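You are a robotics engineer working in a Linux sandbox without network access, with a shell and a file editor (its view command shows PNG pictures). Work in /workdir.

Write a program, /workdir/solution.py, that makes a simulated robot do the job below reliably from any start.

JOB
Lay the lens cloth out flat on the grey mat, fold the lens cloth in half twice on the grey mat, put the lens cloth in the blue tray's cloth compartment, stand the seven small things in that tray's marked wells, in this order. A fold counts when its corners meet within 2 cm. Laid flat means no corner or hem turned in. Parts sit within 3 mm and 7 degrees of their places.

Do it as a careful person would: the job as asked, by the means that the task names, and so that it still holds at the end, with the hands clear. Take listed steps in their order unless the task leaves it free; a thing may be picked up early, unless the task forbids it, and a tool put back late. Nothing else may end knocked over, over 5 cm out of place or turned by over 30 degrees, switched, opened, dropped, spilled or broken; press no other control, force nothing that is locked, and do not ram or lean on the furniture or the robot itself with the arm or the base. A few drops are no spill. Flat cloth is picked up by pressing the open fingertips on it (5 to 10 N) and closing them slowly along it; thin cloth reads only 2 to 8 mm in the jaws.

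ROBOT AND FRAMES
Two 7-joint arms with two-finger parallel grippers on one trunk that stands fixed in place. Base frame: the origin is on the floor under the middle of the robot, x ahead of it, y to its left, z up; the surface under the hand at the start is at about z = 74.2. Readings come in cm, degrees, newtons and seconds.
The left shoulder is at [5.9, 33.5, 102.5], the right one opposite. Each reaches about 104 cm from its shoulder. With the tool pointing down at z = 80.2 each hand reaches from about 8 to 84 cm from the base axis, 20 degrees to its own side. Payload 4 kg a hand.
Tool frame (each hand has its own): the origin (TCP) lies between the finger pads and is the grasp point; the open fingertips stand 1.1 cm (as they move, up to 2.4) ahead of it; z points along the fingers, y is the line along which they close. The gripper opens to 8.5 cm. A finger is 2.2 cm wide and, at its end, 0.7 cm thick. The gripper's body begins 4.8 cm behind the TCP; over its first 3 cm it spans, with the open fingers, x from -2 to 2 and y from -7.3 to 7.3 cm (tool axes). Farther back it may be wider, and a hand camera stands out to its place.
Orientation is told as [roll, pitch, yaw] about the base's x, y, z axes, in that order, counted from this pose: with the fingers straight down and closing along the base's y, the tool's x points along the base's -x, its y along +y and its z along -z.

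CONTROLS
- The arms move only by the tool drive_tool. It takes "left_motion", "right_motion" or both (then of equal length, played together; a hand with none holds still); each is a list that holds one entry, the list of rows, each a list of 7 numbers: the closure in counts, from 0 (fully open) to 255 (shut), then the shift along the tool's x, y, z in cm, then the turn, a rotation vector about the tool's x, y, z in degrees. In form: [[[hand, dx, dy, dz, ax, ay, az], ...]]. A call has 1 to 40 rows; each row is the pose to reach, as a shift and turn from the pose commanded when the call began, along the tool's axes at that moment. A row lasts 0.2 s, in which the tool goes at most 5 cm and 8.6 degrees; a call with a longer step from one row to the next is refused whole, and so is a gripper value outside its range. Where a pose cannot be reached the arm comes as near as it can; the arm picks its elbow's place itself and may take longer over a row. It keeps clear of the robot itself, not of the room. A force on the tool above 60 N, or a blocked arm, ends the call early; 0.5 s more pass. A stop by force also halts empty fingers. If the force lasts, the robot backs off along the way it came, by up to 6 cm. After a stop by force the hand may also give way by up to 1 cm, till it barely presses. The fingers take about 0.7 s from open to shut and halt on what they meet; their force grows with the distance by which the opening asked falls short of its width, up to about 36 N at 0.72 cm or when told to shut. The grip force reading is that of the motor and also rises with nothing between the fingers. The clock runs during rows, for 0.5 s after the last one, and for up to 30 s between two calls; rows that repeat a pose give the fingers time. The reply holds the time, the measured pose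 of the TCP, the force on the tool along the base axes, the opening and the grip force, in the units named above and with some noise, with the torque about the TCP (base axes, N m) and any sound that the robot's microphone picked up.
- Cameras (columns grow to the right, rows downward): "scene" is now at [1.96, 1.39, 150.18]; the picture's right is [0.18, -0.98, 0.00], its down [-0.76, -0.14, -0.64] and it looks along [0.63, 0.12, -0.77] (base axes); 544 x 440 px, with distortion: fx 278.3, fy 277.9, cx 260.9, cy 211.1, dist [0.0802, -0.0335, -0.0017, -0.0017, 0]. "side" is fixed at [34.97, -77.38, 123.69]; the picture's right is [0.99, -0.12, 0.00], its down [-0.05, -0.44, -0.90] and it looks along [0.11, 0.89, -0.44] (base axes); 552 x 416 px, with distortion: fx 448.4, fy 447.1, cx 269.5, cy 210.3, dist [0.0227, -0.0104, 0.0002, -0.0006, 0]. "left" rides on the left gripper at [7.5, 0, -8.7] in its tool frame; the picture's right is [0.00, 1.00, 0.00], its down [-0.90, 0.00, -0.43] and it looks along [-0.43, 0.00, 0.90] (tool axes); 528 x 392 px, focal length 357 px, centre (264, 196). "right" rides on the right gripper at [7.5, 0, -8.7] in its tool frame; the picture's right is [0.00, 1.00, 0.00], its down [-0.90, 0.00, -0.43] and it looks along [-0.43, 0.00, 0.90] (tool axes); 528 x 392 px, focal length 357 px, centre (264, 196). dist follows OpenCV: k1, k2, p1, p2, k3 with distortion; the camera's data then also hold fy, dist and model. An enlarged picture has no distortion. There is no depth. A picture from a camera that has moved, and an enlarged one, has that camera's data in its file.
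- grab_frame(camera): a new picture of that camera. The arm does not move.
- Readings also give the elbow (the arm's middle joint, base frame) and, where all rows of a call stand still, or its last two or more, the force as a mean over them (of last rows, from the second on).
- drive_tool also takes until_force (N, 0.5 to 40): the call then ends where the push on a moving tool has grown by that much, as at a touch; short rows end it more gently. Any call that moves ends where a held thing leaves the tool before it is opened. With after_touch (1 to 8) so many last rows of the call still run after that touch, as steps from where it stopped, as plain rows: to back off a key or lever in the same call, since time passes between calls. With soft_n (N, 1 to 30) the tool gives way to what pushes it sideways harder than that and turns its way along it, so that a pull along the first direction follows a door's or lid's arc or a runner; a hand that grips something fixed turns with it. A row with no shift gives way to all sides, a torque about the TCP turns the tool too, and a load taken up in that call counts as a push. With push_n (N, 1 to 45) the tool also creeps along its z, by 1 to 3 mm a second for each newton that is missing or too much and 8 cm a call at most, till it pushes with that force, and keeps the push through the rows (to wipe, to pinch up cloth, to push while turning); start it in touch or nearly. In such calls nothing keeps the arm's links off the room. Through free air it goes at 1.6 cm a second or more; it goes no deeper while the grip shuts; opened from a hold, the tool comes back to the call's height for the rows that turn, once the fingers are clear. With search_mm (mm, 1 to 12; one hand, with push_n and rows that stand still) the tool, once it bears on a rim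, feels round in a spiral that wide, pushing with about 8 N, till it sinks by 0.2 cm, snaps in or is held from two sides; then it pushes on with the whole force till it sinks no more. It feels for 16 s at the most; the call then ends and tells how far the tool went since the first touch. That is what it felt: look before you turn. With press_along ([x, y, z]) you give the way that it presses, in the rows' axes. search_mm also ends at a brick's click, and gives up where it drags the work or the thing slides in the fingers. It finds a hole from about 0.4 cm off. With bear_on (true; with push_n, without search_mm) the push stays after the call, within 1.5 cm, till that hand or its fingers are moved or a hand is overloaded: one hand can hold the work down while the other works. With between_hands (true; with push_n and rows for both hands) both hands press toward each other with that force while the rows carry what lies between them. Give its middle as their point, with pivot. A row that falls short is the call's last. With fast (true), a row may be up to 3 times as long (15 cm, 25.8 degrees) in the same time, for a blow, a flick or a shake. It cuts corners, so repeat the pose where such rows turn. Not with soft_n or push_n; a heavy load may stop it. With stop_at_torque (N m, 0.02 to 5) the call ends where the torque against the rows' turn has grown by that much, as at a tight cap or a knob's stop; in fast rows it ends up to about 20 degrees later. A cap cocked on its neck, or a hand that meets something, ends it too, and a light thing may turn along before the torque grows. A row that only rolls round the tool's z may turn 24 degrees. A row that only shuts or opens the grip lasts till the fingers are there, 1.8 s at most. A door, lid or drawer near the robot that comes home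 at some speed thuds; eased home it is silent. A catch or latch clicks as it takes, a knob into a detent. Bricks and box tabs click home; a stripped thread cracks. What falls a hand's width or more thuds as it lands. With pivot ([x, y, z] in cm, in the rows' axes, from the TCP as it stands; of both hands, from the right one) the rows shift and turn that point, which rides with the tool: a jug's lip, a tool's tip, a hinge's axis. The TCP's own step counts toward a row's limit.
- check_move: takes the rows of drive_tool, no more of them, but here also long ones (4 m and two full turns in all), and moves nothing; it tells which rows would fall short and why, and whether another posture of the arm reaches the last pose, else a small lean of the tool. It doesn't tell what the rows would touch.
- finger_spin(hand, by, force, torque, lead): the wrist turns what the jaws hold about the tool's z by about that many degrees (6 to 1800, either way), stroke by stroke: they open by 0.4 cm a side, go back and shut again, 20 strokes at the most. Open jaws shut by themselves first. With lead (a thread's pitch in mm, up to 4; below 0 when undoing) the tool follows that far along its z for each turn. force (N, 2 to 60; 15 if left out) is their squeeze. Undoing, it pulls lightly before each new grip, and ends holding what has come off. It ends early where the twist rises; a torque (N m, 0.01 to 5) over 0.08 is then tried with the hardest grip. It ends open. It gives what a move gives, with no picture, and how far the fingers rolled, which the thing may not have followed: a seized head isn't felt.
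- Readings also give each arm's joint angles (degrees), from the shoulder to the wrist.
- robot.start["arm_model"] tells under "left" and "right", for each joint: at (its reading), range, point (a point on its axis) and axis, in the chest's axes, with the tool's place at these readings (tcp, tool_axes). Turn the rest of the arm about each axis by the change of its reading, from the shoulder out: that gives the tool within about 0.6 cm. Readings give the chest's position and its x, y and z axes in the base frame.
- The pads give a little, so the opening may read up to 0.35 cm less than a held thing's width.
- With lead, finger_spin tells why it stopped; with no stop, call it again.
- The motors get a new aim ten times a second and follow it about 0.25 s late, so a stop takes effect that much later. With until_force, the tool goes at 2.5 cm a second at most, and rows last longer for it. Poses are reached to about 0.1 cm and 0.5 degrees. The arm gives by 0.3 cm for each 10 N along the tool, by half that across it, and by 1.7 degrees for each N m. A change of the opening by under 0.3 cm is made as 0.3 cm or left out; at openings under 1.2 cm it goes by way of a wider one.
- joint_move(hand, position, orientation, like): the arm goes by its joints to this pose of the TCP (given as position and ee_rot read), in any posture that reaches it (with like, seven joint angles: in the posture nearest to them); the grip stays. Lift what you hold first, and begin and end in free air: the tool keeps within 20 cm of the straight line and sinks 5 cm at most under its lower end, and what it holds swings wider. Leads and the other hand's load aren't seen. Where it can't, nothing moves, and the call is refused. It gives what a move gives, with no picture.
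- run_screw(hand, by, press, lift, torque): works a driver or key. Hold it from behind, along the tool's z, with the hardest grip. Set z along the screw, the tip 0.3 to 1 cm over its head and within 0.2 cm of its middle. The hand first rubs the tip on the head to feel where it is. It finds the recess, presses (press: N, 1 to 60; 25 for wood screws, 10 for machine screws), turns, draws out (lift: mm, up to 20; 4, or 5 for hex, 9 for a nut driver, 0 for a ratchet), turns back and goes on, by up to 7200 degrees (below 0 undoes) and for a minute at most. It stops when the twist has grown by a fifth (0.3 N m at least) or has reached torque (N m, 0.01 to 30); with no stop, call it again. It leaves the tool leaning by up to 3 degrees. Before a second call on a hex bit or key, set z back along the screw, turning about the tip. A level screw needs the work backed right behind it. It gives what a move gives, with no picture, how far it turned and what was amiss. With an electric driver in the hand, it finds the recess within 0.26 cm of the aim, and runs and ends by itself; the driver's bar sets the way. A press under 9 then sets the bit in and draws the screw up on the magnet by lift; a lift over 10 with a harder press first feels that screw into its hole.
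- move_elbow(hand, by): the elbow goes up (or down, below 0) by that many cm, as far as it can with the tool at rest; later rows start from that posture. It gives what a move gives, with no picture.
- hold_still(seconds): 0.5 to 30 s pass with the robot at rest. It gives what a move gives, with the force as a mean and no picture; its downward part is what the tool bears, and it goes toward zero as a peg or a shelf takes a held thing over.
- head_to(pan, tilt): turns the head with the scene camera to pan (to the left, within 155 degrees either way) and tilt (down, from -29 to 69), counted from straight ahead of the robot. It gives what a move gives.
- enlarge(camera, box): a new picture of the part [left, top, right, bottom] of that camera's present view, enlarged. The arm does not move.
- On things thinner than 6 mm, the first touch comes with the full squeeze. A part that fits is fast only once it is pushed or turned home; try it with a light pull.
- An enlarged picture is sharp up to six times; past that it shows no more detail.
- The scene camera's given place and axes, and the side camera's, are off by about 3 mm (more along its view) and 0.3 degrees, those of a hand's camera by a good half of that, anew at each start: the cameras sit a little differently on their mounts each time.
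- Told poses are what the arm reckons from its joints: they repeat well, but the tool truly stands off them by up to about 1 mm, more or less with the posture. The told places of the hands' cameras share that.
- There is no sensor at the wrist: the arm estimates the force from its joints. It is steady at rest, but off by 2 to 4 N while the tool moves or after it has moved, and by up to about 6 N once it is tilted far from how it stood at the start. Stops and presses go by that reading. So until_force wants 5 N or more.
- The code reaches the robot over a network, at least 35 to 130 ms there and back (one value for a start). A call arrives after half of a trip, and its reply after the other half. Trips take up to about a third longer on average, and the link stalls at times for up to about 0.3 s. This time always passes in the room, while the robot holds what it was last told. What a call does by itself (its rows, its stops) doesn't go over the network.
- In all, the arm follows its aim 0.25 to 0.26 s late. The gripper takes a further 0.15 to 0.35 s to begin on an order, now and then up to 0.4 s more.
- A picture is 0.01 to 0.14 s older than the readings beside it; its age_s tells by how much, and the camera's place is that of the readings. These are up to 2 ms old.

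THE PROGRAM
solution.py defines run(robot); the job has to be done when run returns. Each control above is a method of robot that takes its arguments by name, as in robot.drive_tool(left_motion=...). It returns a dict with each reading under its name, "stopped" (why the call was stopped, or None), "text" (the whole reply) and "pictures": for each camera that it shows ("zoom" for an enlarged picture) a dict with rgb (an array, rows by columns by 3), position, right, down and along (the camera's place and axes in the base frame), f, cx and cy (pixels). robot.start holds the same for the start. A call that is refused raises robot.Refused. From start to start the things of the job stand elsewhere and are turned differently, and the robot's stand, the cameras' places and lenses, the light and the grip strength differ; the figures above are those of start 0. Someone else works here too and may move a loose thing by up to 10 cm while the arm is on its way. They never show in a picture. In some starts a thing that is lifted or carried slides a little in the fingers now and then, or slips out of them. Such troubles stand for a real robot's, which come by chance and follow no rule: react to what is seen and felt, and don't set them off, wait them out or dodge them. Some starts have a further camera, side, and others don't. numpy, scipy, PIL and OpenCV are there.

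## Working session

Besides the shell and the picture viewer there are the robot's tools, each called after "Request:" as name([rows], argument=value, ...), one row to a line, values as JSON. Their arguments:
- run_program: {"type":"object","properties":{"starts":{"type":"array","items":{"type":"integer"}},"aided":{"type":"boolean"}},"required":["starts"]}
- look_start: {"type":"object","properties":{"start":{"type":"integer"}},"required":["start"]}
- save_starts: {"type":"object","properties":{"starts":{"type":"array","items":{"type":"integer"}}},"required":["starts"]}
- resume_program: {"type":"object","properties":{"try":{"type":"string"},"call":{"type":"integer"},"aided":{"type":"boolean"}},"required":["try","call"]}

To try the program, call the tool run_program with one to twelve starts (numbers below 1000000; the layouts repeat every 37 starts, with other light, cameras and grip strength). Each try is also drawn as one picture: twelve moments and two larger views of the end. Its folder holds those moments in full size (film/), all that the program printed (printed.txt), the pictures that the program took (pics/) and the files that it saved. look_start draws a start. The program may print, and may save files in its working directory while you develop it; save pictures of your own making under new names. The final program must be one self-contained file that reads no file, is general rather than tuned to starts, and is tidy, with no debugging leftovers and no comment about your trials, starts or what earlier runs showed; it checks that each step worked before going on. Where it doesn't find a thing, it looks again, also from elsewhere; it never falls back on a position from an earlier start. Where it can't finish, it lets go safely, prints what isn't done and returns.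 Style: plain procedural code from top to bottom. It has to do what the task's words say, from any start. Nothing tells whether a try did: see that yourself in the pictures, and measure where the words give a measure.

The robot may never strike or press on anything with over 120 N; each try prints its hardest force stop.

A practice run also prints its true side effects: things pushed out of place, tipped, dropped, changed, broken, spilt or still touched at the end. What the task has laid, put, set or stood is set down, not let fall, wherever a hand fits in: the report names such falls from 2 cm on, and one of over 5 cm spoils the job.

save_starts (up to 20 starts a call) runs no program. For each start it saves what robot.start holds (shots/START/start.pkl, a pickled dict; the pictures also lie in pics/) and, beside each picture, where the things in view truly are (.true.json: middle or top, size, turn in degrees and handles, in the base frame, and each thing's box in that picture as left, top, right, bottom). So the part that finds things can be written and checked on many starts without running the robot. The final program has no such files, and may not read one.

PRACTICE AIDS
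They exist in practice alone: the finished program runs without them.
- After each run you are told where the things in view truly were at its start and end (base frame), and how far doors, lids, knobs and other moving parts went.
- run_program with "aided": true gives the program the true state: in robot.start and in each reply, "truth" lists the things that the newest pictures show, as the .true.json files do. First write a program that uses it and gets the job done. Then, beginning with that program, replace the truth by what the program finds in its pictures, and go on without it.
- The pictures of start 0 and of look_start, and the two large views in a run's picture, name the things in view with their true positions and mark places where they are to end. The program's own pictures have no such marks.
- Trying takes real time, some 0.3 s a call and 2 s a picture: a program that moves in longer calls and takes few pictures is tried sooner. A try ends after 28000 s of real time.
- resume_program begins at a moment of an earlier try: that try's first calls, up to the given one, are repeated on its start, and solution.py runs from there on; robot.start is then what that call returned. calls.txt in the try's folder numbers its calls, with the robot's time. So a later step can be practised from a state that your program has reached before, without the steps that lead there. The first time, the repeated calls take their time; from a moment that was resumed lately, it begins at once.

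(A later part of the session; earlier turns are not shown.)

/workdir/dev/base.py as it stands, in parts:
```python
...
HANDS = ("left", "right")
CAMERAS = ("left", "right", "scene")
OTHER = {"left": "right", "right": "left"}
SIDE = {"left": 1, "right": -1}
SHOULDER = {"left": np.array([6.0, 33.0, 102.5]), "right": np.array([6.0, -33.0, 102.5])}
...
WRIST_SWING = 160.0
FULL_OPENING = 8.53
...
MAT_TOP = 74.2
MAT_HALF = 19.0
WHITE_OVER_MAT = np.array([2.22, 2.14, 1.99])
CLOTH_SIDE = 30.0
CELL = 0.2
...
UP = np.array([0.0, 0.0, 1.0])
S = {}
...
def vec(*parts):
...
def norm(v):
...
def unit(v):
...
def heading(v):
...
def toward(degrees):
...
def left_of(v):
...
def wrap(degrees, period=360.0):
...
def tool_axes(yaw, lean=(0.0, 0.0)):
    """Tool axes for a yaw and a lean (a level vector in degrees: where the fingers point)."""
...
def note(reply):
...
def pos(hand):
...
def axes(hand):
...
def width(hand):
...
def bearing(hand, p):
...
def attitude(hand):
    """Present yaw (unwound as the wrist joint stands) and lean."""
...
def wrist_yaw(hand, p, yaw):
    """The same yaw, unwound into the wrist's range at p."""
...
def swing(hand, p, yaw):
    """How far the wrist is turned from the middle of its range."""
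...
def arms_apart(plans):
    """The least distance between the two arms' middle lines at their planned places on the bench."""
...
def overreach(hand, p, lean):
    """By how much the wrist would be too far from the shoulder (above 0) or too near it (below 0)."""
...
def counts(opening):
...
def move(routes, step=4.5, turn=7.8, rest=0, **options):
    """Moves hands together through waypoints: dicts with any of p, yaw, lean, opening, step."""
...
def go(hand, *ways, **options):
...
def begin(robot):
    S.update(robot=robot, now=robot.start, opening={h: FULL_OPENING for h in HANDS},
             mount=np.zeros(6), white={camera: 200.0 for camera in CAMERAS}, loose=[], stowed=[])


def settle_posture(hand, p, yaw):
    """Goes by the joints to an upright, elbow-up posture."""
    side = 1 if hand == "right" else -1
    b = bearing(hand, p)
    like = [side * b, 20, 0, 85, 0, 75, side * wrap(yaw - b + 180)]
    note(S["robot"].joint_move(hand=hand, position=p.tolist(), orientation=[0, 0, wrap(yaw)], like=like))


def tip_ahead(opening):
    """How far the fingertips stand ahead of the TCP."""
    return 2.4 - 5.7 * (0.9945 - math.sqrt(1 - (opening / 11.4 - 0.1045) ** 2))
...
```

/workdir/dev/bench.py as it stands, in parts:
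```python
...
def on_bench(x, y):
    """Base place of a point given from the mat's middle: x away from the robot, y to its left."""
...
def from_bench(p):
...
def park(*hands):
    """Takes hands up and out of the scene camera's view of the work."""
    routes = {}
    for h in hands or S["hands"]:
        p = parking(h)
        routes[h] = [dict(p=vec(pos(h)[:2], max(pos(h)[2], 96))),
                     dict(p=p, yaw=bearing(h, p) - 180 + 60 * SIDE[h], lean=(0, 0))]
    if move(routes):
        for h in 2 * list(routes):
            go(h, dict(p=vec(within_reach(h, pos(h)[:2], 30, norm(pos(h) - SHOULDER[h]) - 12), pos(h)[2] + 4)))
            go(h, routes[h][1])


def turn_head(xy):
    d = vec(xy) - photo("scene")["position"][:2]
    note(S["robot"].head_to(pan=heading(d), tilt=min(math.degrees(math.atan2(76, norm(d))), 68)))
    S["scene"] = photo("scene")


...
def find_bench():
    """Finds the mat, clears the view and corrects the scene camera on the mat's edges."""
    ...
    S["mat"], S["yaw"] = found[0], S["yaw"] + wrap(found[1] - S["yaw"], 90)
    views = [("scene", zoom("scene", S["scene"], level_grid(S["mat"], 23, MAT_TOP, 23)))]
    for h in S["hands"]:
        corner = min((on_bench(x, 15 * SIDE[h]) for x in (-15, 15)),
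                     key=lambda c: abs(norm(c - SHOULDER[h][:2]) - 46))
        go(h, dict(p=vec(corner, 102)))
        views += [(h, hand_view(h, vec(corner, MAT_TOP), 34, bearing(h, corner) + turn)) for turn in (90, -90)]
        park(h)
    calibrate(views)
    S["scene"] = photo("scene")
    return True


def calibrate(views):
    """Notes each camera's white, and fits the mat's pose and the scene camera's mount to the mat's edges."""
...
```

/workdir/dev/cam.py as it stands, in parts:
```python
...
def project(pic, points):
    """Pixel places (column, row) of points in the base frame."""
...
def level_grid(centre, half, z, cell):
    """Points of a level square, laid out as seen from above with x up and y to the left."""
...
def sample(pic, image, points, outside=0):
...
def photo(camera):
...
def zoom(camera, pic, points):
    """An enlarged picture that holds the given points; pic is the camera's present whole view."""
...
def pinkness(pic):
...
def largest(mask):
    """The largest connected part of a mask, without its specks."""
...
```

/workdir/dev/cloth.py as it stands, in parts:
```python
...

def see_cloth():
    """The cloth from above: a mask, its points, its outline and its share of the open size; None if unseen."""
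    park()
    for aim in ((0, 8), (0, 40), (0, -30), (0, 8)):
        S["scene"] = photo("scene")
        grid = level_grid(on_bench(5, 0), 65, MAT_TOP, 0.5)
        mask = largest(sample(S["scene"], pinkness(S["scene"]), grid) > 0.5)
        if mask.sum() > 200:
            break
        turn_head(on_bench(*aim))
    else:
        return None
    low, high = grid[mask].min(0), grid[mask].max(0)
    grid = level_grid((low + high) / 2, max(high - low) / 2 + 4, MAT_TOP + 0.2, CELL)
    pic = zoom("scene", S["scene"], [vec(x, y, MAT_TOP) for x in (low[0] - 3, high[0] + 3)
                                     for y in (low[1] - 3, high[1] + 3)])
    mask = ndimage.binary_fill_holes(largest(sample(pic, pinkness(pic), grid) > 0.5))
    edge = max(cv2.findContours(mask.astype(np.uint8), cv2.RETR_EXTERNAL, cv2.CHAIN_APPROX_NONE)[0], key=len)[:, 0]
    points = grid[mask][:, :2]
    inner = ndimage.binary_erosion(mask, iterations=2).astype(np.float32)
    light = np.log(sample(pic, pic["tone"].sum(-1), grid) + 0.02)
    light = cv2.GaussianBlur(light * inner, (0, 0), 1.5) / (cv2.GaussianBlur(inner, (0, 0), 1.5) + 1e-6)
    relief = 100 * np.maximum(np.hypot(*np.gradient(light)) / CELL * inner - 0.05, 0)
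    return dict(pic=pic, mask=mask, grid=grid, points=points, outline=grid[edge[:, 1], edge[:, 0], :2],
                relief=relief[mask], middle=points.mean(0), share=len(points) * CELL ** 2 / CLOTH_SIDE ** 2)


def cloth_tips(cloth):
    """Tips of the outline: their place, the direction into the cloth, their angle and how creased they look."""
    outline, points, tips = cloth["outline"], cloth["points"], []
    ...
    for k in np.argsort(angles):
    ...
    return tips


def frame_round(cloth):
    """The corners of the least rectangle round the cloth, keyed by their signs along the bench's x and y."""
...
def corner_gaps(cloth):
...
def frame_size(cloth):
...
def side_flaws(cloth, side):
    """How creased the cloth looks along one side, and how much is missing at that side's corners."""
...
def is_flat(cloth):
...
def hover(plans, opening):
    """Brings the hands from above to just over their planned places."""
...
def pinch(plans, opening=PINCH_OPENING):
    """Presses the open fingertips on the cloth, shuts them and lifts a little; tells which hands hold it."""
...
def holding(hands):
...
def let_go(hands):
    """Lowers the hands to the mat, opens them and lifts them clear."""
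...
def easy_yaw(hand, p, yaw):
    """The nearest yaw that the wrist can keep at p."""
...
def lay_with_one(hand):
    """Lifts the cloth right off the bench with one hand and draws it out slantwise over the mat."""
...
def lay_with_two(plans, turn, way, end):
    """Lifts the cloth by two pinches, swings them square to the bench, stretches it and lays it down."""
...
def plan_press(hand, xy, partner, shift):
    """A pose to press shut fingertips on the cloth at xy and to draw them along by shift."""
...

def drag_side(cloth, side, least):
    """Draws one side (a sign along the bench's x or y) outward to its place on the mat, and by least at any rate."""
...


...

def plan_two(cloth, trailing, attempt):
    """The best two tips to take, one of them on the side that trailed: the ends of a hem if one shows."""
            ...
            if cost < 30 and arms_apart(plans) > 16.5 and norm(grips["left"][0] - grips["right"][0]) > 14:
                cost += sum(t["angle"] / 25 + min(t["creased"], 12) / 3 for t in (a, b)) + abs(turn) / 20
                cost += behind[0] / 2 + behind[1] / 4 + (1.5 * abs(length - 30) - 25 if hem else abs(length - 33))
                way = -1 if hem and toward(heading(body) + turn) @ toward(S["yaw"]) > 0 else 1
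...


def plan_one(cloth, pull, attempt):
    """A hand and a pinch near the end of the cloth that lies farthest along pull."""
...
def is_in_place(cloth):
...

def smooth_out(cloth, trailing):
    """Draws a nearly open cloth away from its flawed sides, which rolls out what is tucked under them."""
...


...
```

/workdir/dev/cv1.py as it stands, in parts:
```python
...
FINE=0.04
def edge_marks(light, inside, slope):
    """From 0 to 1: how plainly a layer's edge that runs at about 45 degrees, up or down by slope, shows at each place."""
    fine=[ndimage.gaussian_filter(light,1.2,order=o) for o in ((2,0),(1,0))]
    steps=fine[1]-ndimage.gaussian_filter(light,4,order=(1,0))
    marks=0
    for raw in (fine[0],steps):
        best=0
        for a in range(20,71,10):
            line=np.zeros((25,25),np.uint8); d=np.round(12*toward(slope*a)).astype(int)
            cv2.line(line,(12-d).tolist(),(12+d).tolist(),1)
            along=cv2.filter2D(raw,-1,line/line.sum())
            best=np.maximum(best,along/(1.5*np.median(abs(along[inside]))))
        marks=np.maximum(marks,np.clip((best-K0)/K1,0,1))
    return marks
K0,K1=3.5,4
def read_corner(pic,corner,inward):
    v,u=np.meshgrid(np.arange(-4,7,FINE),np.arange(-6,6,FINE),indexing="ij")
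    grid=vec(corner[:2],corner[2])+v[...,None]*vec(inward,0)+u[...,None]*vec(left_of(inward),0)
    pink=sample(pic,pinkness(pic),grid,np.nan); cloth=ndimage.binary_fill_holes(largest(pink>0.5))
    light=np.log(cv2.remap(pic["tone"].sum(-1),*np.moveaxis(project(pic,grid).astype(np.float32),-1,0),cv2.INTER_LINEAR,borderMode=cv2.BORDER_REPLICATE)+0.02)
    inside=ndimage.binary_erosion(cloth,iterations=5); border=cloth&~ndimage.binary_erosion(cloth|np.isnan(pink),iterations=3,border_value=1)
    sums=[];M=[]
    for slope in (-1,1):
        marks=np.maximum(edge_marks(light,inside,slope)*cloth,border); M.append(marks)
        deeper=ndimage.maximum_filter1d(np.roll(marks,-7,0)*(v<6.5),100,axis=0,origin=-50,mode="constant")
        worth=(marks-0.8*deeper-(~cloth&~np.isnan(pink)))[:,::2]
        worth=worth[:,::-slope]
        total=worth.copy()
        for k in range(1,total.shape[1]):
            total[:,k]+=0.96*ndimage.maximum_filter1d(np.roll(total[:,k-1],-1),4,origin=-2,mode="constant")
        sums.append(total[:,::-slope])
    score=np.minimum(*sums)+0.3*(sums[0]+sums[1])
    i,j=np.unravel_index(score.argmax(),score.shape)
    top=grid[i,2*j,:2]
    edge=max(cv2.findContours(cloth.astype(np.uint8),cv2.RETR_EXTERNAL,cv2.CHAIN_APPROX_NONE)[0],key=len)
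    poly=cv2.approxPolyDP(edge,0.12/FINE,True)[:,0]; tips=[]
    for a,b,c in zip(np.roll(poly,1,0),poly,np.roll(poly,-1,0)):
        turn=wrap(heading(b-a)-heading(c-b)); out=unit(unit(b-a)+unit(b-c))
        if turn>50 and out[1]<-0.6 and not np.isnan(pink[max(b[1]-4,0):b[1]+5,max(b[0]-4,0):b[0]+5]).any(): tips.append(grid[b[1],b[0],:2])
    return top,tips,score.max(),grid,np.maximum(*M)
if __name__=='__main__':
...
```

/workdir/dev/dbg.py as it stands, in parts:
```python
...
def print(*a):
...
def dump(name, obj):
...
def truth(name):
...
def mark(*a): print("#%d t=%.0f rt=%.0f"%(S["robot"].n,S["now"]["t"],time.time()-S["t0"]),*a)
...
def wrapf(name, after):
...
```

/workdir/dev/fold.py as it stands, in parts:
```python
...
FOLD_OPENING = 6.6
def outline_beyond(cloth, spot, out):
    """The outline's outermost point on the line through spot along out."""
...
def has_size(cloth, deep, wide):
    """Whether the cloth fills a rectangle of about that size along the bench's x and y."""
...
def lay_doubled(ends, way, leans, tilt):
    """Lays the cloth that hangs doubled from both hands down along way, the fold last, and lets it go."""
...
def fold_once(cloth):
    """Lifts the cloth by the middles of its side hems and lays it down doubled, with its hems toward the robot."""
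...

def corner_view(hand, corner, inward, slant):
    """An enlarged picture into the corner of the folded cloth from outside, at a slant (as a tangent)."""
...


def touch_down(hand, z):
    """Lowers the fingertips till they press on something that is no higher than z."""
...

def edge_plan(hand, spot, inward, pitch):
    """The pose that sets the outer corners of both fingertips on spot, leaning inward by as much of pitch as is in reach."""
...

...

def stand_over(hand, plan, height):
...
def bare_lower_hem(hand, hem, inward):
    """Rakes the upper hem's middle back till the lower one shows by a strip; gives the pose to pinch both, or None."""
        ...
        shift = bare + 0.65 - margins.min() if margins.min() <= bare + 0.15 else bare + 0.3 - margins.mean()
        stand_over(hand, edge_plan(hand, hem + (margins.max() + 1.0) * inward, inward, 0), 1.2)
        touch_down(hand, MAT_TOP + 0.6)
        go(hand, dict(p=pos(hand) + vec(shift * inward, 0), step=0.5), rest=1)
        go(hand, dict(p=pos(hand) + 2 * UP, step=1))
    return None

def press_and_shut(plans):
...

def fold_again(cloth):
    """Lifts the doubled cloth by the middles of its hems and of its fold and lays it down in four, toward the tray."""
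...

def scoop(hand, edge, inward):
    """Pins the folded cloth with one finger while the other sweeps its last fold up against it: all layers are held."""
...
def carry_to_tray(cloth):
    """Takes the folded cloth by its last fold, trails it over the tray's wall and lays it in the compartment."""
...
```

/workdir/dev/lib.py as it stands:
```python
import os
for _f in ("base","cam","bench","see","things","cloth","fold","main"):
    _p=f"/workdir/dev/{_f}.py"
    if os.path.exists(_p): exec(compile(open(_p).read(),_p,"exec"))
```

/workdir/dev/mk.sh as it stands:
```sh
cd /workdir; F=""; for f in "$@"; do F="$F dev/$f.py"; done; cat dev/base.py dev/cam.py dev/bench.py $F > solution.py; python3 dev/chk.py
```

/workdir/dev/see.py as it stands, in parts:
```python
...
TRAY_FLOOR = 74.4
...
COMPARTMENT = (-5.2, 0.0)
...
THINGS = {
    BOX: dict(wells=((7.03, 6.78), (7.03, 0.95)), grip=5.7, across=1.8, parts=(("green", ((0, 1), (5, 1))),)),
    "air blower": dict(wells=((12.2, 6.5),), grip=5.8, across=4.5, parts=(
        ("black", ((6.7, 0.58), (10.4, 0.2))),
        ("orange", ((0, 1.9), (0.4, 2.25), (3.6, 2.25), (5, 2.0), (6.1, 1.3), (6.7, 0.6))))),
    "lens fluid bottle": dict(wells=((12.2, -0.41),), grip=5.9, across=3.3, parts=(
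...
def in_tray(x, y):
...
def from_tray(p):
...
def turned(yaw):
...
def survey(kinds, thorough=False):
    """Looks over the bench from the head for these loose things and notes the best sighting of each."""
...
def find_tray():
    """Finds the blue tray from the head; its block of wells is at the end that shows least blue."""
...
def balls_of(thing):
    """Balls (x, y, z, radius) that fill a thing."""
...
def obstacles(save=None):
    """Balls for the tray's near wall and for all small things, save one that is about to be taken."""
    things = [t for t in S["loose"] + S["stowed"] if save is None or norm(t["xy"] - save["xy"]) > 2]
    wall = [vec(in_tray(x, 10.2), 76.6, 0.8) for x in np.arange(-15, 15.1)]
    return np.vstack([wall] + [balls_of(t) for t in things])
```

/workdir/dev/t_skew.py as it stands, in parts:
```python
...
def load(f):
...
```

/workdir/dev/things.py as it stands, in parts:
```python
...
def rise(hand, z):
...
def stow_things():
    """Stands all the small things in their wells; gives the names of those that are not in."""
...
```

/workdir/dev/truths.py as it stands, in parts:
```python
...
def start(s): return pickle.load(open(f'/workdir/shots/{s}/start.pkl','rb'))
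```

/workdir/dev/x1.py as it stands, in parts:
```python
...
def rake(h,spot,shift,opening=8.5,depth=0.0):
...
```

```bash
cd /workdir; cp dev/fold.py dev/fold_069.py; cp dev/cloth.py dev/cloth_069.py; python3 - <<'EOF'
import re
def sub(path, old, new, n=1):
    s=open(path).read(); assert s.count(old)>=1, (path, old[:60]); open(path,'w').write(s.replace(old,new) if n==0 else s.replace(old,new,n))

# ---- bench: park and head
sub('dev/bench.py','''            go(h, routes[h][1])
''','''            go(h, routes[h][1])
    for h, (_, place) in routes.items():
        aside = (S["now"][h + "_elbow"] - SHOULDER[h])[:2] @ toward(bearing(h, pos(h)) + 90)
        if abs(aside) > 7 or norm(pos(h) - place["p"]) > 3:
            settle_posture(h, place["p"], place["yaw"])
''')
sub('dev/bench.py','''    d = vec(xy) - photo("scene")["position"][:2]
    note(S["robot"].head_to(pan=heading(d), tilt=min(math.degrees(math.atan2(76, norm(d))), 68)))
    S["scene"] = photo("scene")
''','''    """Turns the head toward a place on the bench and notes its view."""
    d = vec(xy) - S["eye"]
    if norm(d - S["gaze"]) > 0.5:
        note(S["robot"].head_to(pan=heading(d), tilt=min(math.degrees(math.atan2(76, norm(d))), 68)))
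    S.update(gaze=d, scene=photo("scene"))
''')
sub('dev/bench.py','''    calibrate(views)
    S["scene"] = photo("scene")
''','''    calibrate(views)
''')
sub('dev/base.py','''             mount=np.zeros(6),''','''             eye=vec(robot.start["pictures"]["scene"]["position"][:2]), gaze=vec(0, 0), mount=np.zeros(6),
            ''')
sub('dev/base.py','''    note(S["robot"].joint_move(hand=hand, position=p.tolist(), orientation=[0, 0, wrap(yaw)], like=like))
''','''    try:
        note(S["robot"].joint_move(hand=hand, position=p.tolist(), orientation=[0, 0, wrap(yaw)], like=like))
    except S["robot"].Refused:
        note(S["robot"].move_elbow(hand=hand, by=20))
''')
sub('dev/see.py','''    wall = [vec(in_tray(x, 10.2), 76.6, 0.8) for x in np.arange(-15, 15.1)]
    return np.vstack([wall] + [balls_of(t) for t in things])''','''    walls = [in_tray(x, 10.2) for x in range(-15, 16)] + [in_tray(-15.2, y) for y in range(-10, 10)]
    return np.vstack([[vec(xy, 76.6, 0.8) for xy in walls]] + [balls_of(t) for t in things])''')
sub('dev/see.py',"the tray's near wall and","the tray's near walls and")

# ---- cloth
s=open('dev/cloth.py').read()
a=s.index('def see_cloth'); b=s.index('def cloth_tips')
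s=s[:a]+'''def cloth_in(pic, grid):
    """The cloth from above: a mask, its points, its outline and its share of the open size; None if unseen."""
    mask = ndimage.binary_fill_holes(largest(sample(pic, pinkness(pic), grid) > 0.5))
    if mask.sum() * CELL ** 2 < 30:
        return None
    edge, points = contour_of(mask)[:, 0], grid[mask][:, :2]
    inner = ndimage.binary_erosion(mask, iterations=2).astype(np.float32)
    light = np.log(sample(pic, pic["tone"].sum(-1), grid) + 0.02)
    light = cv2.GaussianBlur(light * inner, (0, 0), 1.5) / (cv2.GaussianBlur(inner, (0, 0), 1.5) + 1e-6)
    relief = 100 * np.maximum(np.hypot(*np.gradient(light)) / CELL * inner - 0.05, 0)
    return dict(pic=pic, mask=mask, grid=grid, points=points, outline=grid[edge[:, 1], edge[:, 0], :2],
                relief=relief[mask], middle=points.mean(0), share=len(points) * CELL ** 2 / CLOTH_SIDE ** 2)


def contour_of(mask):
    return max(cv2.findContours(mask.astype(np.uint8), cv2.RETR_EXTERNAL, cv2.CHAIN_APPROX_NONE)[0], key=len)


def see_cloth():
    """Clears the view and looks for the cloth from the head."""
    park()
    grid = level_grid(on_bench(5, 0), 65, MAT_TOP, 0.5)
    for aim in ((0, 8), (0, 40), (0, -30), (30, 0)):
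        turn_head(on_bench(*aim))
        mask = largest(sample(S["scene"], pinkness(S["scene"]), grid) > 0.5)
        if mask.sum() > 200:
            low, high = grid[mask].min(0) - 3, grid[mask].max(0) + 3
            pic = zoom("scene", S["scene"], [vec(x, y, MAT_TOP) for x in (low[0], high[0]) for y in (low[1], high[1])])
            return cloth_in(pic, level_grid((low + high) / 2, max(high - low) / 2 + 1, MAT_TOP + 0.2, CELL))
    return None


'''+s[b:]
s=s.replace('''def drag_side(cloth''','''def slide(hand, p, shift, speed):
    """Sets the hand down at p from just above it, draws it along by shift and lifts it a little."""
    end = p + vec(shift, 0)
    go(hand, dict(p=p + 0.6 * UP, step=1), dict(p=p, step=0.3), dict(p=p), dict(p=end, step=speed), dict(p=end),
       dict(p=end + 2 * UP, step=1))


def stroke(hands, xy, shift, z, speed=0.6):
    """Draws the shut fingertips of the handier hand from xy by shift, at the height z."""
    plans = {h: plan_press(h, xy, xy + toward(bearing(h, xy) - 90 * SIDE[h]), shift) for h in hands}
    hand = min(hands, key=lambda h: plans[h]["cost"] + norm(xy - SHOULDER[h][:2]) / 2)
    plan = plans[hand]
    p = vec(plan["xy"], z + np.abs(tool_axes(plan["yaw"], plan["lean"])[2]) @ (1.0, 0.65, tip_ahead(0)))
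    rise(hand, 88)
    go(hand, dict(p=vec(p[:2], 88), yaw=plan["yaw"], lean=plan["lean"], opening=0), dict(p=p + 2 * UP, step=3), rest=1)
    slide(hand, p, shift, speed)
    rise(hand, 88)


def brush_out(cloth, key, height):
    """Brushes outward just over a corner, which turns back what lies folded on top there."""
    corner = frame_round(cloth)[key]
    gap = corner - cloth["outline"][np.argmin(np.linalg.norm(cloth["outline"] - corner, axis=1))]
    way = unit(unit(gap) + unit(corner - cloth["middle"]))
    stroke(HANDS, corner - 2 * gap - 2.5 * way, 2 * gap + 3 * way, MAT_TOP + height, 1.2)


def drag_side(cloth''')
s=s.replace('def plan_two(cloth, trailing, attempt):','def plan_two(cloth, trailing, attempt, held):')
s=s.replace('''min(t["creased"], 12) / 3 for t in (a, b)) + abs(turn) / 20
''','''min(t["creased"], 12) / 2 for t in (a, b)) + abs(turn) / 20
                cost += sum(6 * max(times_held(held, t["p"]) - 1, 0) for t in (a, b))
''')
s=s.replace('''def plan_two(''','''def times_held(held, xy):
    """In how many rounds on end the part of the cloth at xy was pinched; held lists places and counts."""
    return max([times for place, times in held if norm(place - xy) < 9], default=0)


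def plan_two(''')
a=s.index('def smooth_out')
s=s[:a]+'''def best_drag(cloth, tried, ahead):
    """The side to draw outward, and how far: away from what is tucked in, or to bring a flat cloth into place."""
    short, off, options = CLOTH_SIDE - 0.3 - frame_size(cloth), from_bench(cloth["middle"]), []
    for side in ((1, 0), (-1, 0), (0, 1), (0, -1)):
        missing, flaws = max(np.abs(side) @ short, 0), side_flaws(cloth, -vec(side))
        if is_flat(cloth):
            options.append((-off @ side, side, 1.0))
        elif side not in tried and (missing > 0.5 or max(corner_gaps(cloth).values()) > 1.3 and flaws > 2.5):
            if missing < 2 or flaws > 2.5 or side[0] * ahead > 0 or side[1]:
                options.append((2 * missing + min(flaws, 6) / 2 + 2 * side[0] * ahead, side, 2 * missing + 3))
    return max(options)[1:] if options else None


def smooth_out(cloth, trailing):
    """Brushes out the corners of a nearly open cloth, and draws it along, which rolls out what is tucked under it."""
    tried, brushed, ahead = [], [], trailing @ toward(S["yaw"])
    for _ in range(11):
        if is_flat(cloth) and is_in_place(cloth):
            break
        before, pull, gaps = cloth["share"], best_drag(cloth, tried, ahead), corner_gaps(cloth)
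        ears = [k for k in gaps if 1.3 <= gaps[k] < 7 and brushed.count(k) < (1 if pull else 2)]
        if ears and not ahead and min(frame_size(cloth)) > 29 or ears and not pull:
            brushed.append(max(ears, key=gaps.get))
            brush_out(cloth, brushed[-1], 0.42 - 0.13 * brushed.count(brushed[-1]))
        elif pull:
            drag_side(cloth, vec(pull[0]), pull[1])
            tried, ahead = tried + [pull[0]], ahead * (not pull[0][0])
        else:
            break
        cloth = see_cloth()
        if cloth is None or cloth["share"] < 0.68:
            break
        if cloth["share"] > before + 0.015:
            tried = tried[-1:]
    return cloth


def lay_flat():
    """Works the cloth open until it lies flat and square on the mat; gives its last view, or None."""
    best, attempt, missed, held, trailing = 0.0, 0, False, [], toward(S["yaw"] + 155)
    for turn in range(24):
        cloth = see_cloth()
        if cloth and cloth["share"] > 0.68 and max(frame_size(cloth)) < 33 and not missed:
            cloth = smooth_out(cloth, trailing)
        if cloth is None or is_flat(cloth) and is_in_place(cloth):
            return cloth
        attempt, best = (0, cloth["share"]) if cloth["share"] > best + 0.02 else (attempt + 1, best)
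        aside = from_bench(cloth["middle"])[1]
        two = abs(aside) < 15 and (turn or cloth["share"] > 0.33) and plan_two(cloth, trailing, attempt, held)
        pull = unit(S["mat"] - cloth["middle"]) if aside > 15 else toward(S["yaw"] + 135) if aside < -15 else trailing
        plans = two["plans"] if two else dict([plan_one(cloth, pull, attempt)])
        missed = len(pinch(plans)) < len(plans)
        if missed:
            let_go(plans)
        else:
            trailing = lay_with_two(plans, two["turn"], two["way"], two["end"]) if two else lay_with_one(*plans)
        held = [(pos(h)[:2], times_held(held, plan["xy"]) + 1) for h, plan in plans.items()]
    return None
'''
open('dev/cloth.py','w').write(s)

# ---- fold
s=open('dev/fold.py').read()
a=s.index('def corner_view'); b=s.index('def edge_plan')
s=s[:a]+'''def edge_marks(light, inside, slope):
    """From 0 to 1: how plainly the edge of a layer shows, running slantwise to the side of slope."""
    def rate(blur, order):
        return ndimage.gaussian_filter(light, blur, order=(order, 0))

    plainness = 0
    for raw, degrees in itertools.product((rate(1.2, 2), rate(1.2, 1) - rate(4, 1)), range(20, 71, 10)):
        end = np.round(12 * toward(slope * degrees)).astype(int)
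        line = cv2.line(np.zeros((25, 25)), (12 - end).tolist(), (12 + end).tolist(), 1)
        along = cv2.filter2D(raw, -1, line)
        plainness = np.maximum(plainness, along / (np.median(abs(along[inside])) + 1e-9))
    return np.clip(plainness / 6 - 0.9, 0, 1)


def read_corner(pic, corner, inward):
    """The top layer's corner, where the two innermost edges meet, and the tips of the outline; None if unseen."""
    depth, across = np.meshgrid(np.arange(-4, 7, 0.04), np.arange(-6, 6, 0.04), indexing="ij")
    grid = corner + depth[..., None] * vec(inward, 0) + across[..., None] * vec(left_of(inward), 0)
    pink = sample(pic, pinkness(pic), grid, np.nan)
    cloth, unseen = ndimage.binary_fill_holes(largest(pink > 0.5)), np.isnan(pink)
    if cloth.sum() < 5000:
        return None
    light = np.log(sample(pic, pic["tone"].sum(-1), grid) + 0.02)
    light = light[tuple(ndimage.distance_transform_edt(unseen, return_distances=False, return_indices=True))]
    border, totals = cloth & ~ndimage.binary_erosion(cloth | unseen, iterations=3, border_value=1), []
    for slope in (-1, 1):
        marks = np.maximum(edge_marks(light, ndimage.binary_erosion(cloth, iterations=5), slope) * cloth, border)
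        deeper = ndimage.maximum_filter1d(np.roll(marks, -7, 0) * (depth < 6.5), 100, axis=0, origin=-50, mode="constant")
        total = (marks - 0.8 * deeper - (~cloth & ~unseen))[:, ::2][:, ::-slope]
        for k in range(1, total.shape[1]):
            total[:, k] += 0.96 * ndimage.maximum_filter1d(np.roll(total[:, k - 1], -1), 4, origin=-2, mode="constant")
        totals.append(total[:, ::-slope])
    score = np.minimum(*totals) + 0.3 * sum(totals)
    top = grid[:, ::2][np.unravel_index(score.argmax(), score.shape)][:2] - 0.15 * inward
    bends, rim = cv2.approxPolyDP(contour_of(cloth), 3, True)[:, 0], ndimage.binary_dilation(unseen, iterations=4)
    tips = [grid[b[1], b[0], :2] for a, b, c in zip(np.roll(bends, 1, 0), bends, np.roll(bends, -1, 0))
            if wrap(heading(b - a) - heading(c - b)) > 50 and unit(unit(b - a) + unit(b - c))[1] < -0.6 and not rim[b[1], b[0]]]
    return (top, tips) if tips else None


def look_down(hand, eye, way):
    """A picture from the hand's camera as it stands over eye and looks down and along way."""
    yaw = easy_yaw(hand, eye, wrist_yaw(hand, eye + 7.5 * way, heading(way)))
    p = vec(eye + 7.5 * toward(yaw), 88)
    rise(hand, 88)
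    go(hand, dict(p=p, yaw=easy_yaw(hand, p, yaw), lean=(0, 0), opening=FULL_OPENING), rest=2)
    return photo(hand)


def see_corner(hand, corner, inward):
    """Looks into a corner of the folded cloth from outside."""
    pic = look_down(hand, corner[:2] - 12 * inward, inward)
    return read_corner(zoom(hand, pic, level_grid(corner[:2] + 2.5 * inward, 4.5, corner[2], 9)), corner, inward)


def outermost(cloth, way):
    return cloth["outline"][np.argmax(cloth["outline"] @ way)]


def square_up(cloth):
    """Strokes the upper half's corners onto the lower one's; gives the places of both pairs if they meet."""
    todo, pairs, gaps, strokes = list(HANDS), {}, {}, 0
    while todo:
        hand = todo.pop(0)
        inward = toward(S["yaw"] - 45 * SIDE[hand])
        seen = see_corner(hand, vec(outermost(cloth, -inward), MAT_TOP + 0.25), inward)
        if not seen:
            return None
        top, lower = seen[0], max(seen[1], key=lambda tip: norm(tip - seen[0]))
        pairs[hand], gaps[hand] = (top + lower) / 2, norm(lower - top)
        if gaps[hand] > 0.7 + 0.15 * strokes and strokes < 4:
            stroke([hand], top + 3 * inward, lower - top, MAT_TOP + 0.02)
            todo, strokes = [hand, OTHER[hand]], strokes + 1
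    return pairs if max(gaps.values()) < 1.6 else None


'''+s[b:]
s=s.replace('''        stand_over(hand, edge_plan(hand, hem + (margins.max() + 1.0) * inward, inward, 0), 1.2)
        touch_down(hand, MAT_TOP + 0.6)
        go(hand, dict(p=pos(hand) + vec(shift * inward, 0), step=0.5), rest=1)
        go(hand, dict(p=pos(hand) + 2 * UP, step=1))
''','''        rake = edge_plan(hand, hem + (margins.max() + 1.0) * inward, inward, 0)
        stand_over(hand, rake, 1.2)
        slide(hand, rake["p"] - 0.1 * UP, shift * inward, 0.5)
''')
a=s.index('def fold_again'); b=s.index('def scoop')
s=s[:a]+'''def strain(plans):
    """How awkward it is for the hands to lift the doubled cloth by these pinches and to lay it down."""
    cost = 0.0
    for (hand, plan), (y, z) in itertools.product(plans.items(), ((0, 0), (15, 15), (-5, 0))):
        p = plan["p"] + vec(y * toward(S["yaw"] + 90), z)
        cost += abs(overreach(hand, p, plan["lean"])) + max(abs(swing(hand, p, plan["yaw"])) - WRIST_SWING, 0) / 3
    return cost - sum(plan["pitch"] for plan in plans.values()) + 3 * max(19 - arms_apart(plans), 0)


def fold_again(cloth, pairs):
    """Lifts the doubled cloth by the middles of its hems and of its fold and lays it down in four, toward the tray."""
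    middle, inward = (pairs["left"] + pairs["right"]) / 2, left_of(unit(pairs["right"] - pairs["left"]))
    hem, crease = outline_beyond(cloth, middle, -inward), outline_beyond(cloth, middle, inward) - 0.6 * inward
    options = {h: {h: edge_plan(h, hem, inward, 22), OTHER[h]: edge_plan(OTHER[h], crease, -inward, 18)} for h in HANDS}
    near = min(HANDS[::-1], key=lambda h: round(strain(options[h])))
    far, plans = OTHER[near], options[near]
    hover({near: plans[near]}, FOLD_OPENING)
    plans[near] = bare_lower_hem(near, hem, inward)
    if plans[near] is None:
        return
    plans[far]["p"][2] += 0.1
    hover({far: plans[far]}, FOLD_OPENING)
    press_and_shut(plans)
    spots, leans = {h: pos(h)[:2] for h in HANDS}, {h: plans[h]["lean"] for h in HANDS}
    move({h: [dict(p=vec(spots[h], 81), lean=leans[h], step=1.2)] for h in HANDS}, rest=1)
    if len(holding(HANDS)) < 2:
        return let_go(HANDS)
    turn, middle = wrap(S["yaw"] - heading(spots[far] - spots[near])), (spots[far] + spots[near]) / 2
    spin, way = turned(turn)[:2, :2], toward(S["yaw"] - 90)
    spots, leans = {h: middle + spin @ (spots[h] - middle) for h in HANDS}, {h: spin @ leans[h] for h in HANDS}
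    move({h: [dict(p=vec(spots[h], 92), yaw=attitude(h)[0] + turn, lean=leans[h], step=2)] for h in HANDS})
    lay_doubled({h: spots[h] + (5 - (middle - S["mat"]) @ way) * way for h in HANDS}, way, leans, 15)


def align_corners(cloth, floor, tolerance):
    """Strokes the four corners together where the folds say that they belong; tells whether they meet."""
    ahead, left = toward(S["yaw"]), toward(S["yaw"] + 90)
    hand, inward = "right" if floor > MAT_TOP else "left", unit(ahead - left)
    pic = look_down(hand, cloth["middle"] + 13 * inward, -inward)
    cloth = cloth_in(pic, level_grid(cloth["middle"], 14, floor + 0.3, CELL))
    if cloth is None or not 0.17 < cloth["share"] < 0.32:
        return False
    corner, goal = outermost(cloth, -inward), None
    crease, fold = outline_beyond(cloth, corner - 2.5 * left, ahead), outline_beyond(cloth, corner + 3 * ahead, -left)
    for strokes in range(5):
        seen = see_corner(hand, vec(corner, floor + 0.35), inward)
        if not seen:
            return False
        top, tips = seen
        if goal is None:
            goal = np.mean(tips, axis=0)
            goal = goal + max((crease - goal) @ ahead - 14.9, 0) * ahead - max((goal - fold) @ left - 14.8, 0) * left
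        spread = max(norm(a - b) for a, b in itertools.combinations([top, goal, *tips], 2))
        report(top, tips, goal, spread)
        if spread < 1.25 or spread > 4.5 or strokes == 4:
            break
        stray = max([top, *tips], key=lambda tip: norm(tip - goal))
        if norm(stray - top) < 0.5:
            stroke([hand], top + 2.5 * inward, goal - top + 0.2 * unit(goal - top), floor + 0.16)
        else:
            stroke([hand], stray + 0.6 * inward, goal - stray + 0.4 * unit(goal - stray), floor - 0.03)
    return spread < tolerance


'''+s[b:]
open('dev/fold.py','w').write(s)
open('dev/main.py','w').write('''

# ---------------------------------------------------------------- the job

def is_in_compartment(cloth):
    return (abs(from_tray(cloth["outline"]) - COMPARTMENT) < 11).all()


def fold_and_stow(cloth, tolerance):
    """Folds the flat cloth twice and puts it in the tray; tells whether it lies there with its corners together."""
    fold_once(cloth)
    cloth = see_cloth()
    pairs = has_size(cloth, 15, 30) and square_up(cloth)
    cloth = pairs and see_cloth()
    if not cloth or not has_size(cloth, 15, 30) or norm(cloth["middle"] - sum(pairs.values()) / 2) > 9.5:
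        return False
    fold_again(cloth, pairs)
    for _ in range(3):
        cloth = see_cloth()
        if not has_size(cloth, 15, 15) or abs(from_bench(cloth["outline"])).max() > MAT_HALF + 1:
            return False
        if not align_corners(cloth, MAT_TOP, tolerance) or not find_tray():
            return False
        carry_to_tray(cloth)
        cloth = see_cloth()
        if cloth and is_in_compartment(cloth):
            return align_corners(cloth, TRAY_FLOOR, tolerance + 0.2)
    return False


def do_job():
    """Gives what could not be done, or None."""
    if not find_bench():
        return "anything, as the grey mat was not found"
    if len(S["hands"]) < 2:
        return "anything, as only one hand reaches the mat"
    if not find_tray():
        return "anything, as the blue tray was not found"
    survey([kind for kind, thing in THINGS.items() for _ in thing["wells"]])
    for tolerance in (1.5, 1.5, 1.6, 1.6, 1.7, 1.8, 1.8):
        cloth = lay_flat()
        if cloth is None:
            return "laying the lens cloth flat, and all that follows"
        if fold_and_stow(cloth, tolerance):
            missing = stow_things()
            return missing and "standing these in their wells: " + ", ".join(missing)
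    return "folding the lens cloth into the tray, and all that follows"


def run(robot):
    begin(robot)
    undone = do_job()
    if "hands" in S:
        park()
    print("Not done: " + undone if undone else "Done.")
''')
EOF
grep -n "def rise" -A3 dev/things.py; grep -n "def largest" -A5 dev/cam.py; python3 -c "
import pickle,glob; f=glob.glob('/workdir/shots/*/start.pkl')[0]; s=pickle.load(open(f,'rb')); print(s.keys()); print(s['pictures']['scene'].keys(), s['pictures']['scene']['position'], s['left_elbow'])"
```

```text
36:def rise(hand, z):
37-    go(hand, dict(p=vec(pos(hand)[:2], max(pos(hand)[2], z)), step=2.5))
38-
39-
83:def largest(mask):
84-    """The largest connected part of a mask, without its specks."""
85-    labels, count = ndimage.label(ndimage.binary_opening(mask, np.ones((2, 2))))
86-    return labels == 1 + np.argmax(np.bincount(labels.ravel(), minlength=2)[1:])
dict_keys(['stopped', 'text', 't', 'left_position', 'left_ee_rot', 'left_ft_force', 'left_moment', 'left_grip_width', 'left_grasp_force', 'left_joint angles', 'left_elbow', 'right_position', 'right_ee_rot', 'right_ft_force', 'right_moment', 'right_grip_width', 'right_grasp_force', 'right_joint angles', 'right_elbow', 'chest position', 'chest axes', 'head pan, tilt', 'pictures', 'arm_model'])
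dict_keys(['position', 'right', 'down', 'along', 'f', 'cx', 'cy', 'fy', 'dist', 'model', 'age_s', 'rgb']) [  1.56  -0.44 149.5 ] [23.01, 48.9, 137.49]
```

```bash
cd /workdir; python3 - <<'EOF'
def sub(path, old, new):
    s=open(path).read(); assert s.count(old)==1, (path, old[:60]); open(path,'w').write(s.replace(old,new))
sub('dev/fold.py','''    hand, inward = "right" if floor > MAT_TOP else "left", unit(ahead - left)''','''    hand, inward = "right", unit(ahead - left)''')
sub('dev/main.py','''        if not has_size(cloth, 15, 15) or abs(''','''        if not cloth or max(frame_size(cloth)) > 19 or abs(''')
EOF
cat > dev/dfold.py <<'EOF'
def tc(fresh=True):
    if fresh: photo("scene")
    return np.array(truth("lens cloth")[0]["own_corners"])
def tcs(tag,fresh=False):
    if not truth("lens cloth") or "order" not in S: return mark(tag)
    c=tc(fresh); l=from_bench(c); o=S["order"]; l0=l[o[0]]
    mark(tag,l0.round(1),str(np.c_[l-l0,c[:,2]-74.3][o].round(1).tolist()).replace(" ",""),"P",round(norm(l[o[0]]-l[o[1]]),1),round(norm(l[o[2]]-l[o[3]]),1),"XY",round(max(norm(a-b) for a in l for b in l),1),"3D",round(max(norm(a-b) for a in c for b in c),1),"top",truth("lens cloth")[0]["top_z"])
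def flat_order():
    """B right, T right, B left, T left"""
    l=from_bench(tc(False)); m=l.mean(0)
    S["order"]=[int(np.flatnonzero(((l[:,0]>m[0])==a)&((l[:,1]>m[1])==b))[0]) for b in (False,True) for a in (True,False)]
def keepim(tag,pic,extra=None,pts=()):
    S["ns"]=S.get("ns",0)+1; im=pic["rgb"][...,::-1].copy(); T=truth("lens cloth")
    if T and "order" in S:
        for k,q in enumerate(project(pic,np.array(T[0]["own_corners"])[S["order"]])): cv2.circle(im,tuple(q.round().astype(int).tolist()),3,((0,255,0),(0,255,255),(255,255,0),(255,0,0))[k],1)
    for k,q in enumerate(pts): cv2.drawMarker(im,tuple(project(pic,q).round().astype(int).tolist()),(0,0,255) if k else (255,255,255),cv2.MARKER_CROSS,14,1)
    cv2.putText(im,"%d %s"%(S["ns"],tag),(3,18),0,0.6,(0,255,255),2); cv2.imwrite("s%02d.png"%S["ns"],im)
    dump("P%02d"%S["ns"],dict(tag=tag,pic={k:v for k,v in pic.items() if k!="tone"},white=np.median((pic["rgb"]/np.maximum(pic["tone"],1e-6))[::9,::9].reshape(-1,3),0),mat=S["mat"],yaw=S["yaw"],true=np.array(T[0]["own_corners"])[S["order"]] if T and "order" in S else None,extra=extra))
def before(name,hook):
    f=globals()[name]
    def g(*a,**k): hook(*a,**k); return f(*a,**k)
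    globals()[name]=g
_zoom=zoom
def zoom(camera,pic,points):
    S["z"]=_zoom(camera,pic,points); return S["z"]
def _hems(r,hand,hem,inward):
    print("   hems",hand,r[1]); keepim("hem %s"%r[1].round(2),S["z"],(hem,inward))
wrapf("see_hems",_hems)
def _corner(r,h,c,i):
    tcs("  corner %s"%h[0]+(" top %s tips %s"%(from_bench(r[0]).round(1),[(t-r[0]).round(1).tolist() for t in r[1]]) if r else " NONE"))
    keepim("corner "+h,S["z"],(c,i,0.5),[vec(q,c[2]) for q in [r[0]]+r[1]] if r else ())
wrapf("see_corner",_corner)
wrapf("look_down",lambda r,h,e,w:w@toward(S["yaw"])<0 and keepim("whole",r,(e,w)))
def report(top,tips,goal,spread): print("      goal",from_bench(goal).round(1),"SPREAD",spread)
wrapf("press_and_shut",lambda r,ps:print("   shut",*["%s w %.2f pitch %d"%(h[0],width(h),p["pitch"]) for h,p in ps.items()]) or tcs("  shut",True))
wrapf("scoop",lambda r,h,*a:print("   scoop w",width(h)))
before("stroke",lambda hs,xy,s,z,*a:print("   stroke",from_bench(xy).round(1),s.round(1),"z",z))
wrapf("brush_out",lambda r,c,k,z:print("   brush",k,z))
wrapf("settle_posture",lambda r,h,*a:print("   settle",h))
before("lay_doubled",lambda *a:tcs("  hung w %s"%[width(h) for h in HANDS],True))
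def _flat(c): flat_order(); tcs("FLAT"); keepim("flat",c["pic"])
before("fold_once",_flat)
before("square_up",lambda c:tcs("FOLD1 %s"%frame_size(c).round(1)) or keepim("fold1",c["pic"]))
before("fold_again",lambda c,p:tcs("SQUARED %s"%frame_size(c).round(1)) or keepim("squared",c["pic"],p))
before("align_corners",lambda c,f,t:tcs("%s %s"%("TRAY" if f>MAT_TOP else "FOLD2",frame_size(c).round(1))) or keepim("tray" if f>MAT_TOP else "fold2",c["pic"]))
wrapf("align_corners",lambda r,c,f,t:tcs("ALIGNED %s %s"%("tray" if f>MAT_TOP else "mat",r)))
wrapf("fold_and_stow",lambda r,c,t:tcs("RESULT %s"%r))
EOF
cat > dev/b2.py <<'EOF'
CAP=3000
_run=run
def run(robot):
    try: _run(robot)
    except Late: mark("late"); park()
    except Exception:
        import traceback; print(traceback.format_exc())
EOF
cat > dev/e48.py <<'EOF'
def run(robot):
    begin(robot); note(S["robot"].hold_still(seconds=0.5)); pic=photo("scene"); m=truth("grey mat")[0]
    S.update(mat=vec(m["top"][:2]),yaw=m["yaw"]+90.0,hands=list(HANDS),opening={h:width(h) for h in HANDS})
    S["tray"]=vec(on_bench(-1.5,-32),S["yaw"])
    g=level_grid(S["mat"],18,MAT_TOP,0.5); t=sample(pic,pic["rgb"].astype(np.float32),g).reshape(-1,3); t=t[t[:,0]<1.1*t[:,1]]
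    for c in CAMERAS+("side",): S["white"][c]=np.median(t,0)*WHITE_OVER_MAT
    c=tc(); l=from_bench(c); S["order"]=list(np.argsort(l[:,1])[[1,0,3,2]]); globals()["fold_once"]=lambda c:None
    globals()["CAP"]=1e9
    fold_and_stow(None,9); park()
EOF
cat > dev/fake.py <<'EOF'
exec(open('/workdir/dev/lib.py').read())
import pickle,glob
class Fake:
    Refused=RuntimeError
    def __init__(s):
        s.start=pickle.load(open(glob.glob('/workdir/shots/*/start.pkl')[0],'rb')); s.n=dict(s.start); s.rows=0
    def drive_tool(s,left_motion=None,right_motion=None,**k):
        n=dict(s.n)
        for h,m in (('left',left_motion),('right',right_motion)):
            if m:
                r=np.array(m[0][-1]); R=axes(h); p=pos(h)+R@r[1:4]; R=R@Rot.from_rotvec(r[4:],degrees=True).as_matrix(); rows=len(m[0])
                y0=attitude(h)[0]; n[h+'_position']=p.tolist(); e=Rot.from_matrix(R@tool_axes(0).T).as_euler('xyz',degrees=True); n[h+'_ee_rot']=e.tolist()
                y=y0+sum(wrap(b-a) for a,b in zip(*(lambda v:([0]+v,v))([-q[6] for q in m[0]]))); j=list(n[h+'_joint angles']); j[6]=(y-bearing(h,p)+180)*(1 if h=='right' else -1); n[h+'_joint angles']=j
                n[h+'_grip_width']=max(8.53*(1-r[0]/255),0.2); n[h+'_elbow']=SHOULDER[h].tolist()
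        s.rows+=rows; s.n=n; return n
    def joint_move(s,hand,position,orientation,like):
        s.n={**s.n,hand+'_position':position,hand+'_ee_rot':orientation,hand+'_joint angles':like}; return s.n
def load(f):
    pic,white,mat,yaw,t=pickle.load(open(f,'rb')); pic['tone']=(pic['rgb']/white).astype(np.float32); S.update(mat=mat,yaw=yaw)
    g=level_grid(mat,50,74.4,0.5); m=largest(sample(pic,pinkness(pic),g)>0.5); low,high=g[m].min(0)-3,g[m].max(0)+3
    return cloth_in(pic,level_grid((low+high)/2,max(high-low)/2+1,74.4,CELL))
def trace(*names):
    for name in names:
        def g(*a,_f=globals()[name],_n=name,**k):
            print('  ',_n,*[np.round(x,1) if isinstance(x,(np.ndarray,float)) else x for x in a if not isinstance(x,dict)]); return _f(*a,**k)
        globals()[name]=g
if __name__=='__main__':
    import sys
    begin(Fake()); S['hands']=list(HANDS); fs=iter(sorted(glob.glob('/workdir/runs/%s/c*.pkl'%sys.argv[1]))[:int(sys.argv[2])])
    def see_cloth():
        f=next(fs,None)
        if not f: return None
        c=load(f); S['tray']=vec(on_bench(-1.5,-32),0); park(); print(f[-7:],round(c['share'],2)); return c
    trace('brush_out','drag_side','lay_with_one','lay_with_two','slide'); lay_flat()
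EOF
python3 dev/fake.py 069_start378 12; sh dev/mk.sh see things cloth fold main dbg dcloth dfold e48
```

```text
lines 1851Traceback (most recent call last):
  File "/workdir/dev/fake.py", line 34, in <module>
    trace('brush_out','drag_side','lay_with_one','lay_with_two','slide'); lay_flat()
                                                                          ~~~~~~~~^^
  File "/workdir/dev/cloth.py", line 369, in lay_flat
    best, attempt, missed, held, trailing = 0.0, 0, False, [], toward(S["yaw"] + 155)
                                                                      ~^^^^^^^
KeyError: 'yaw'
```

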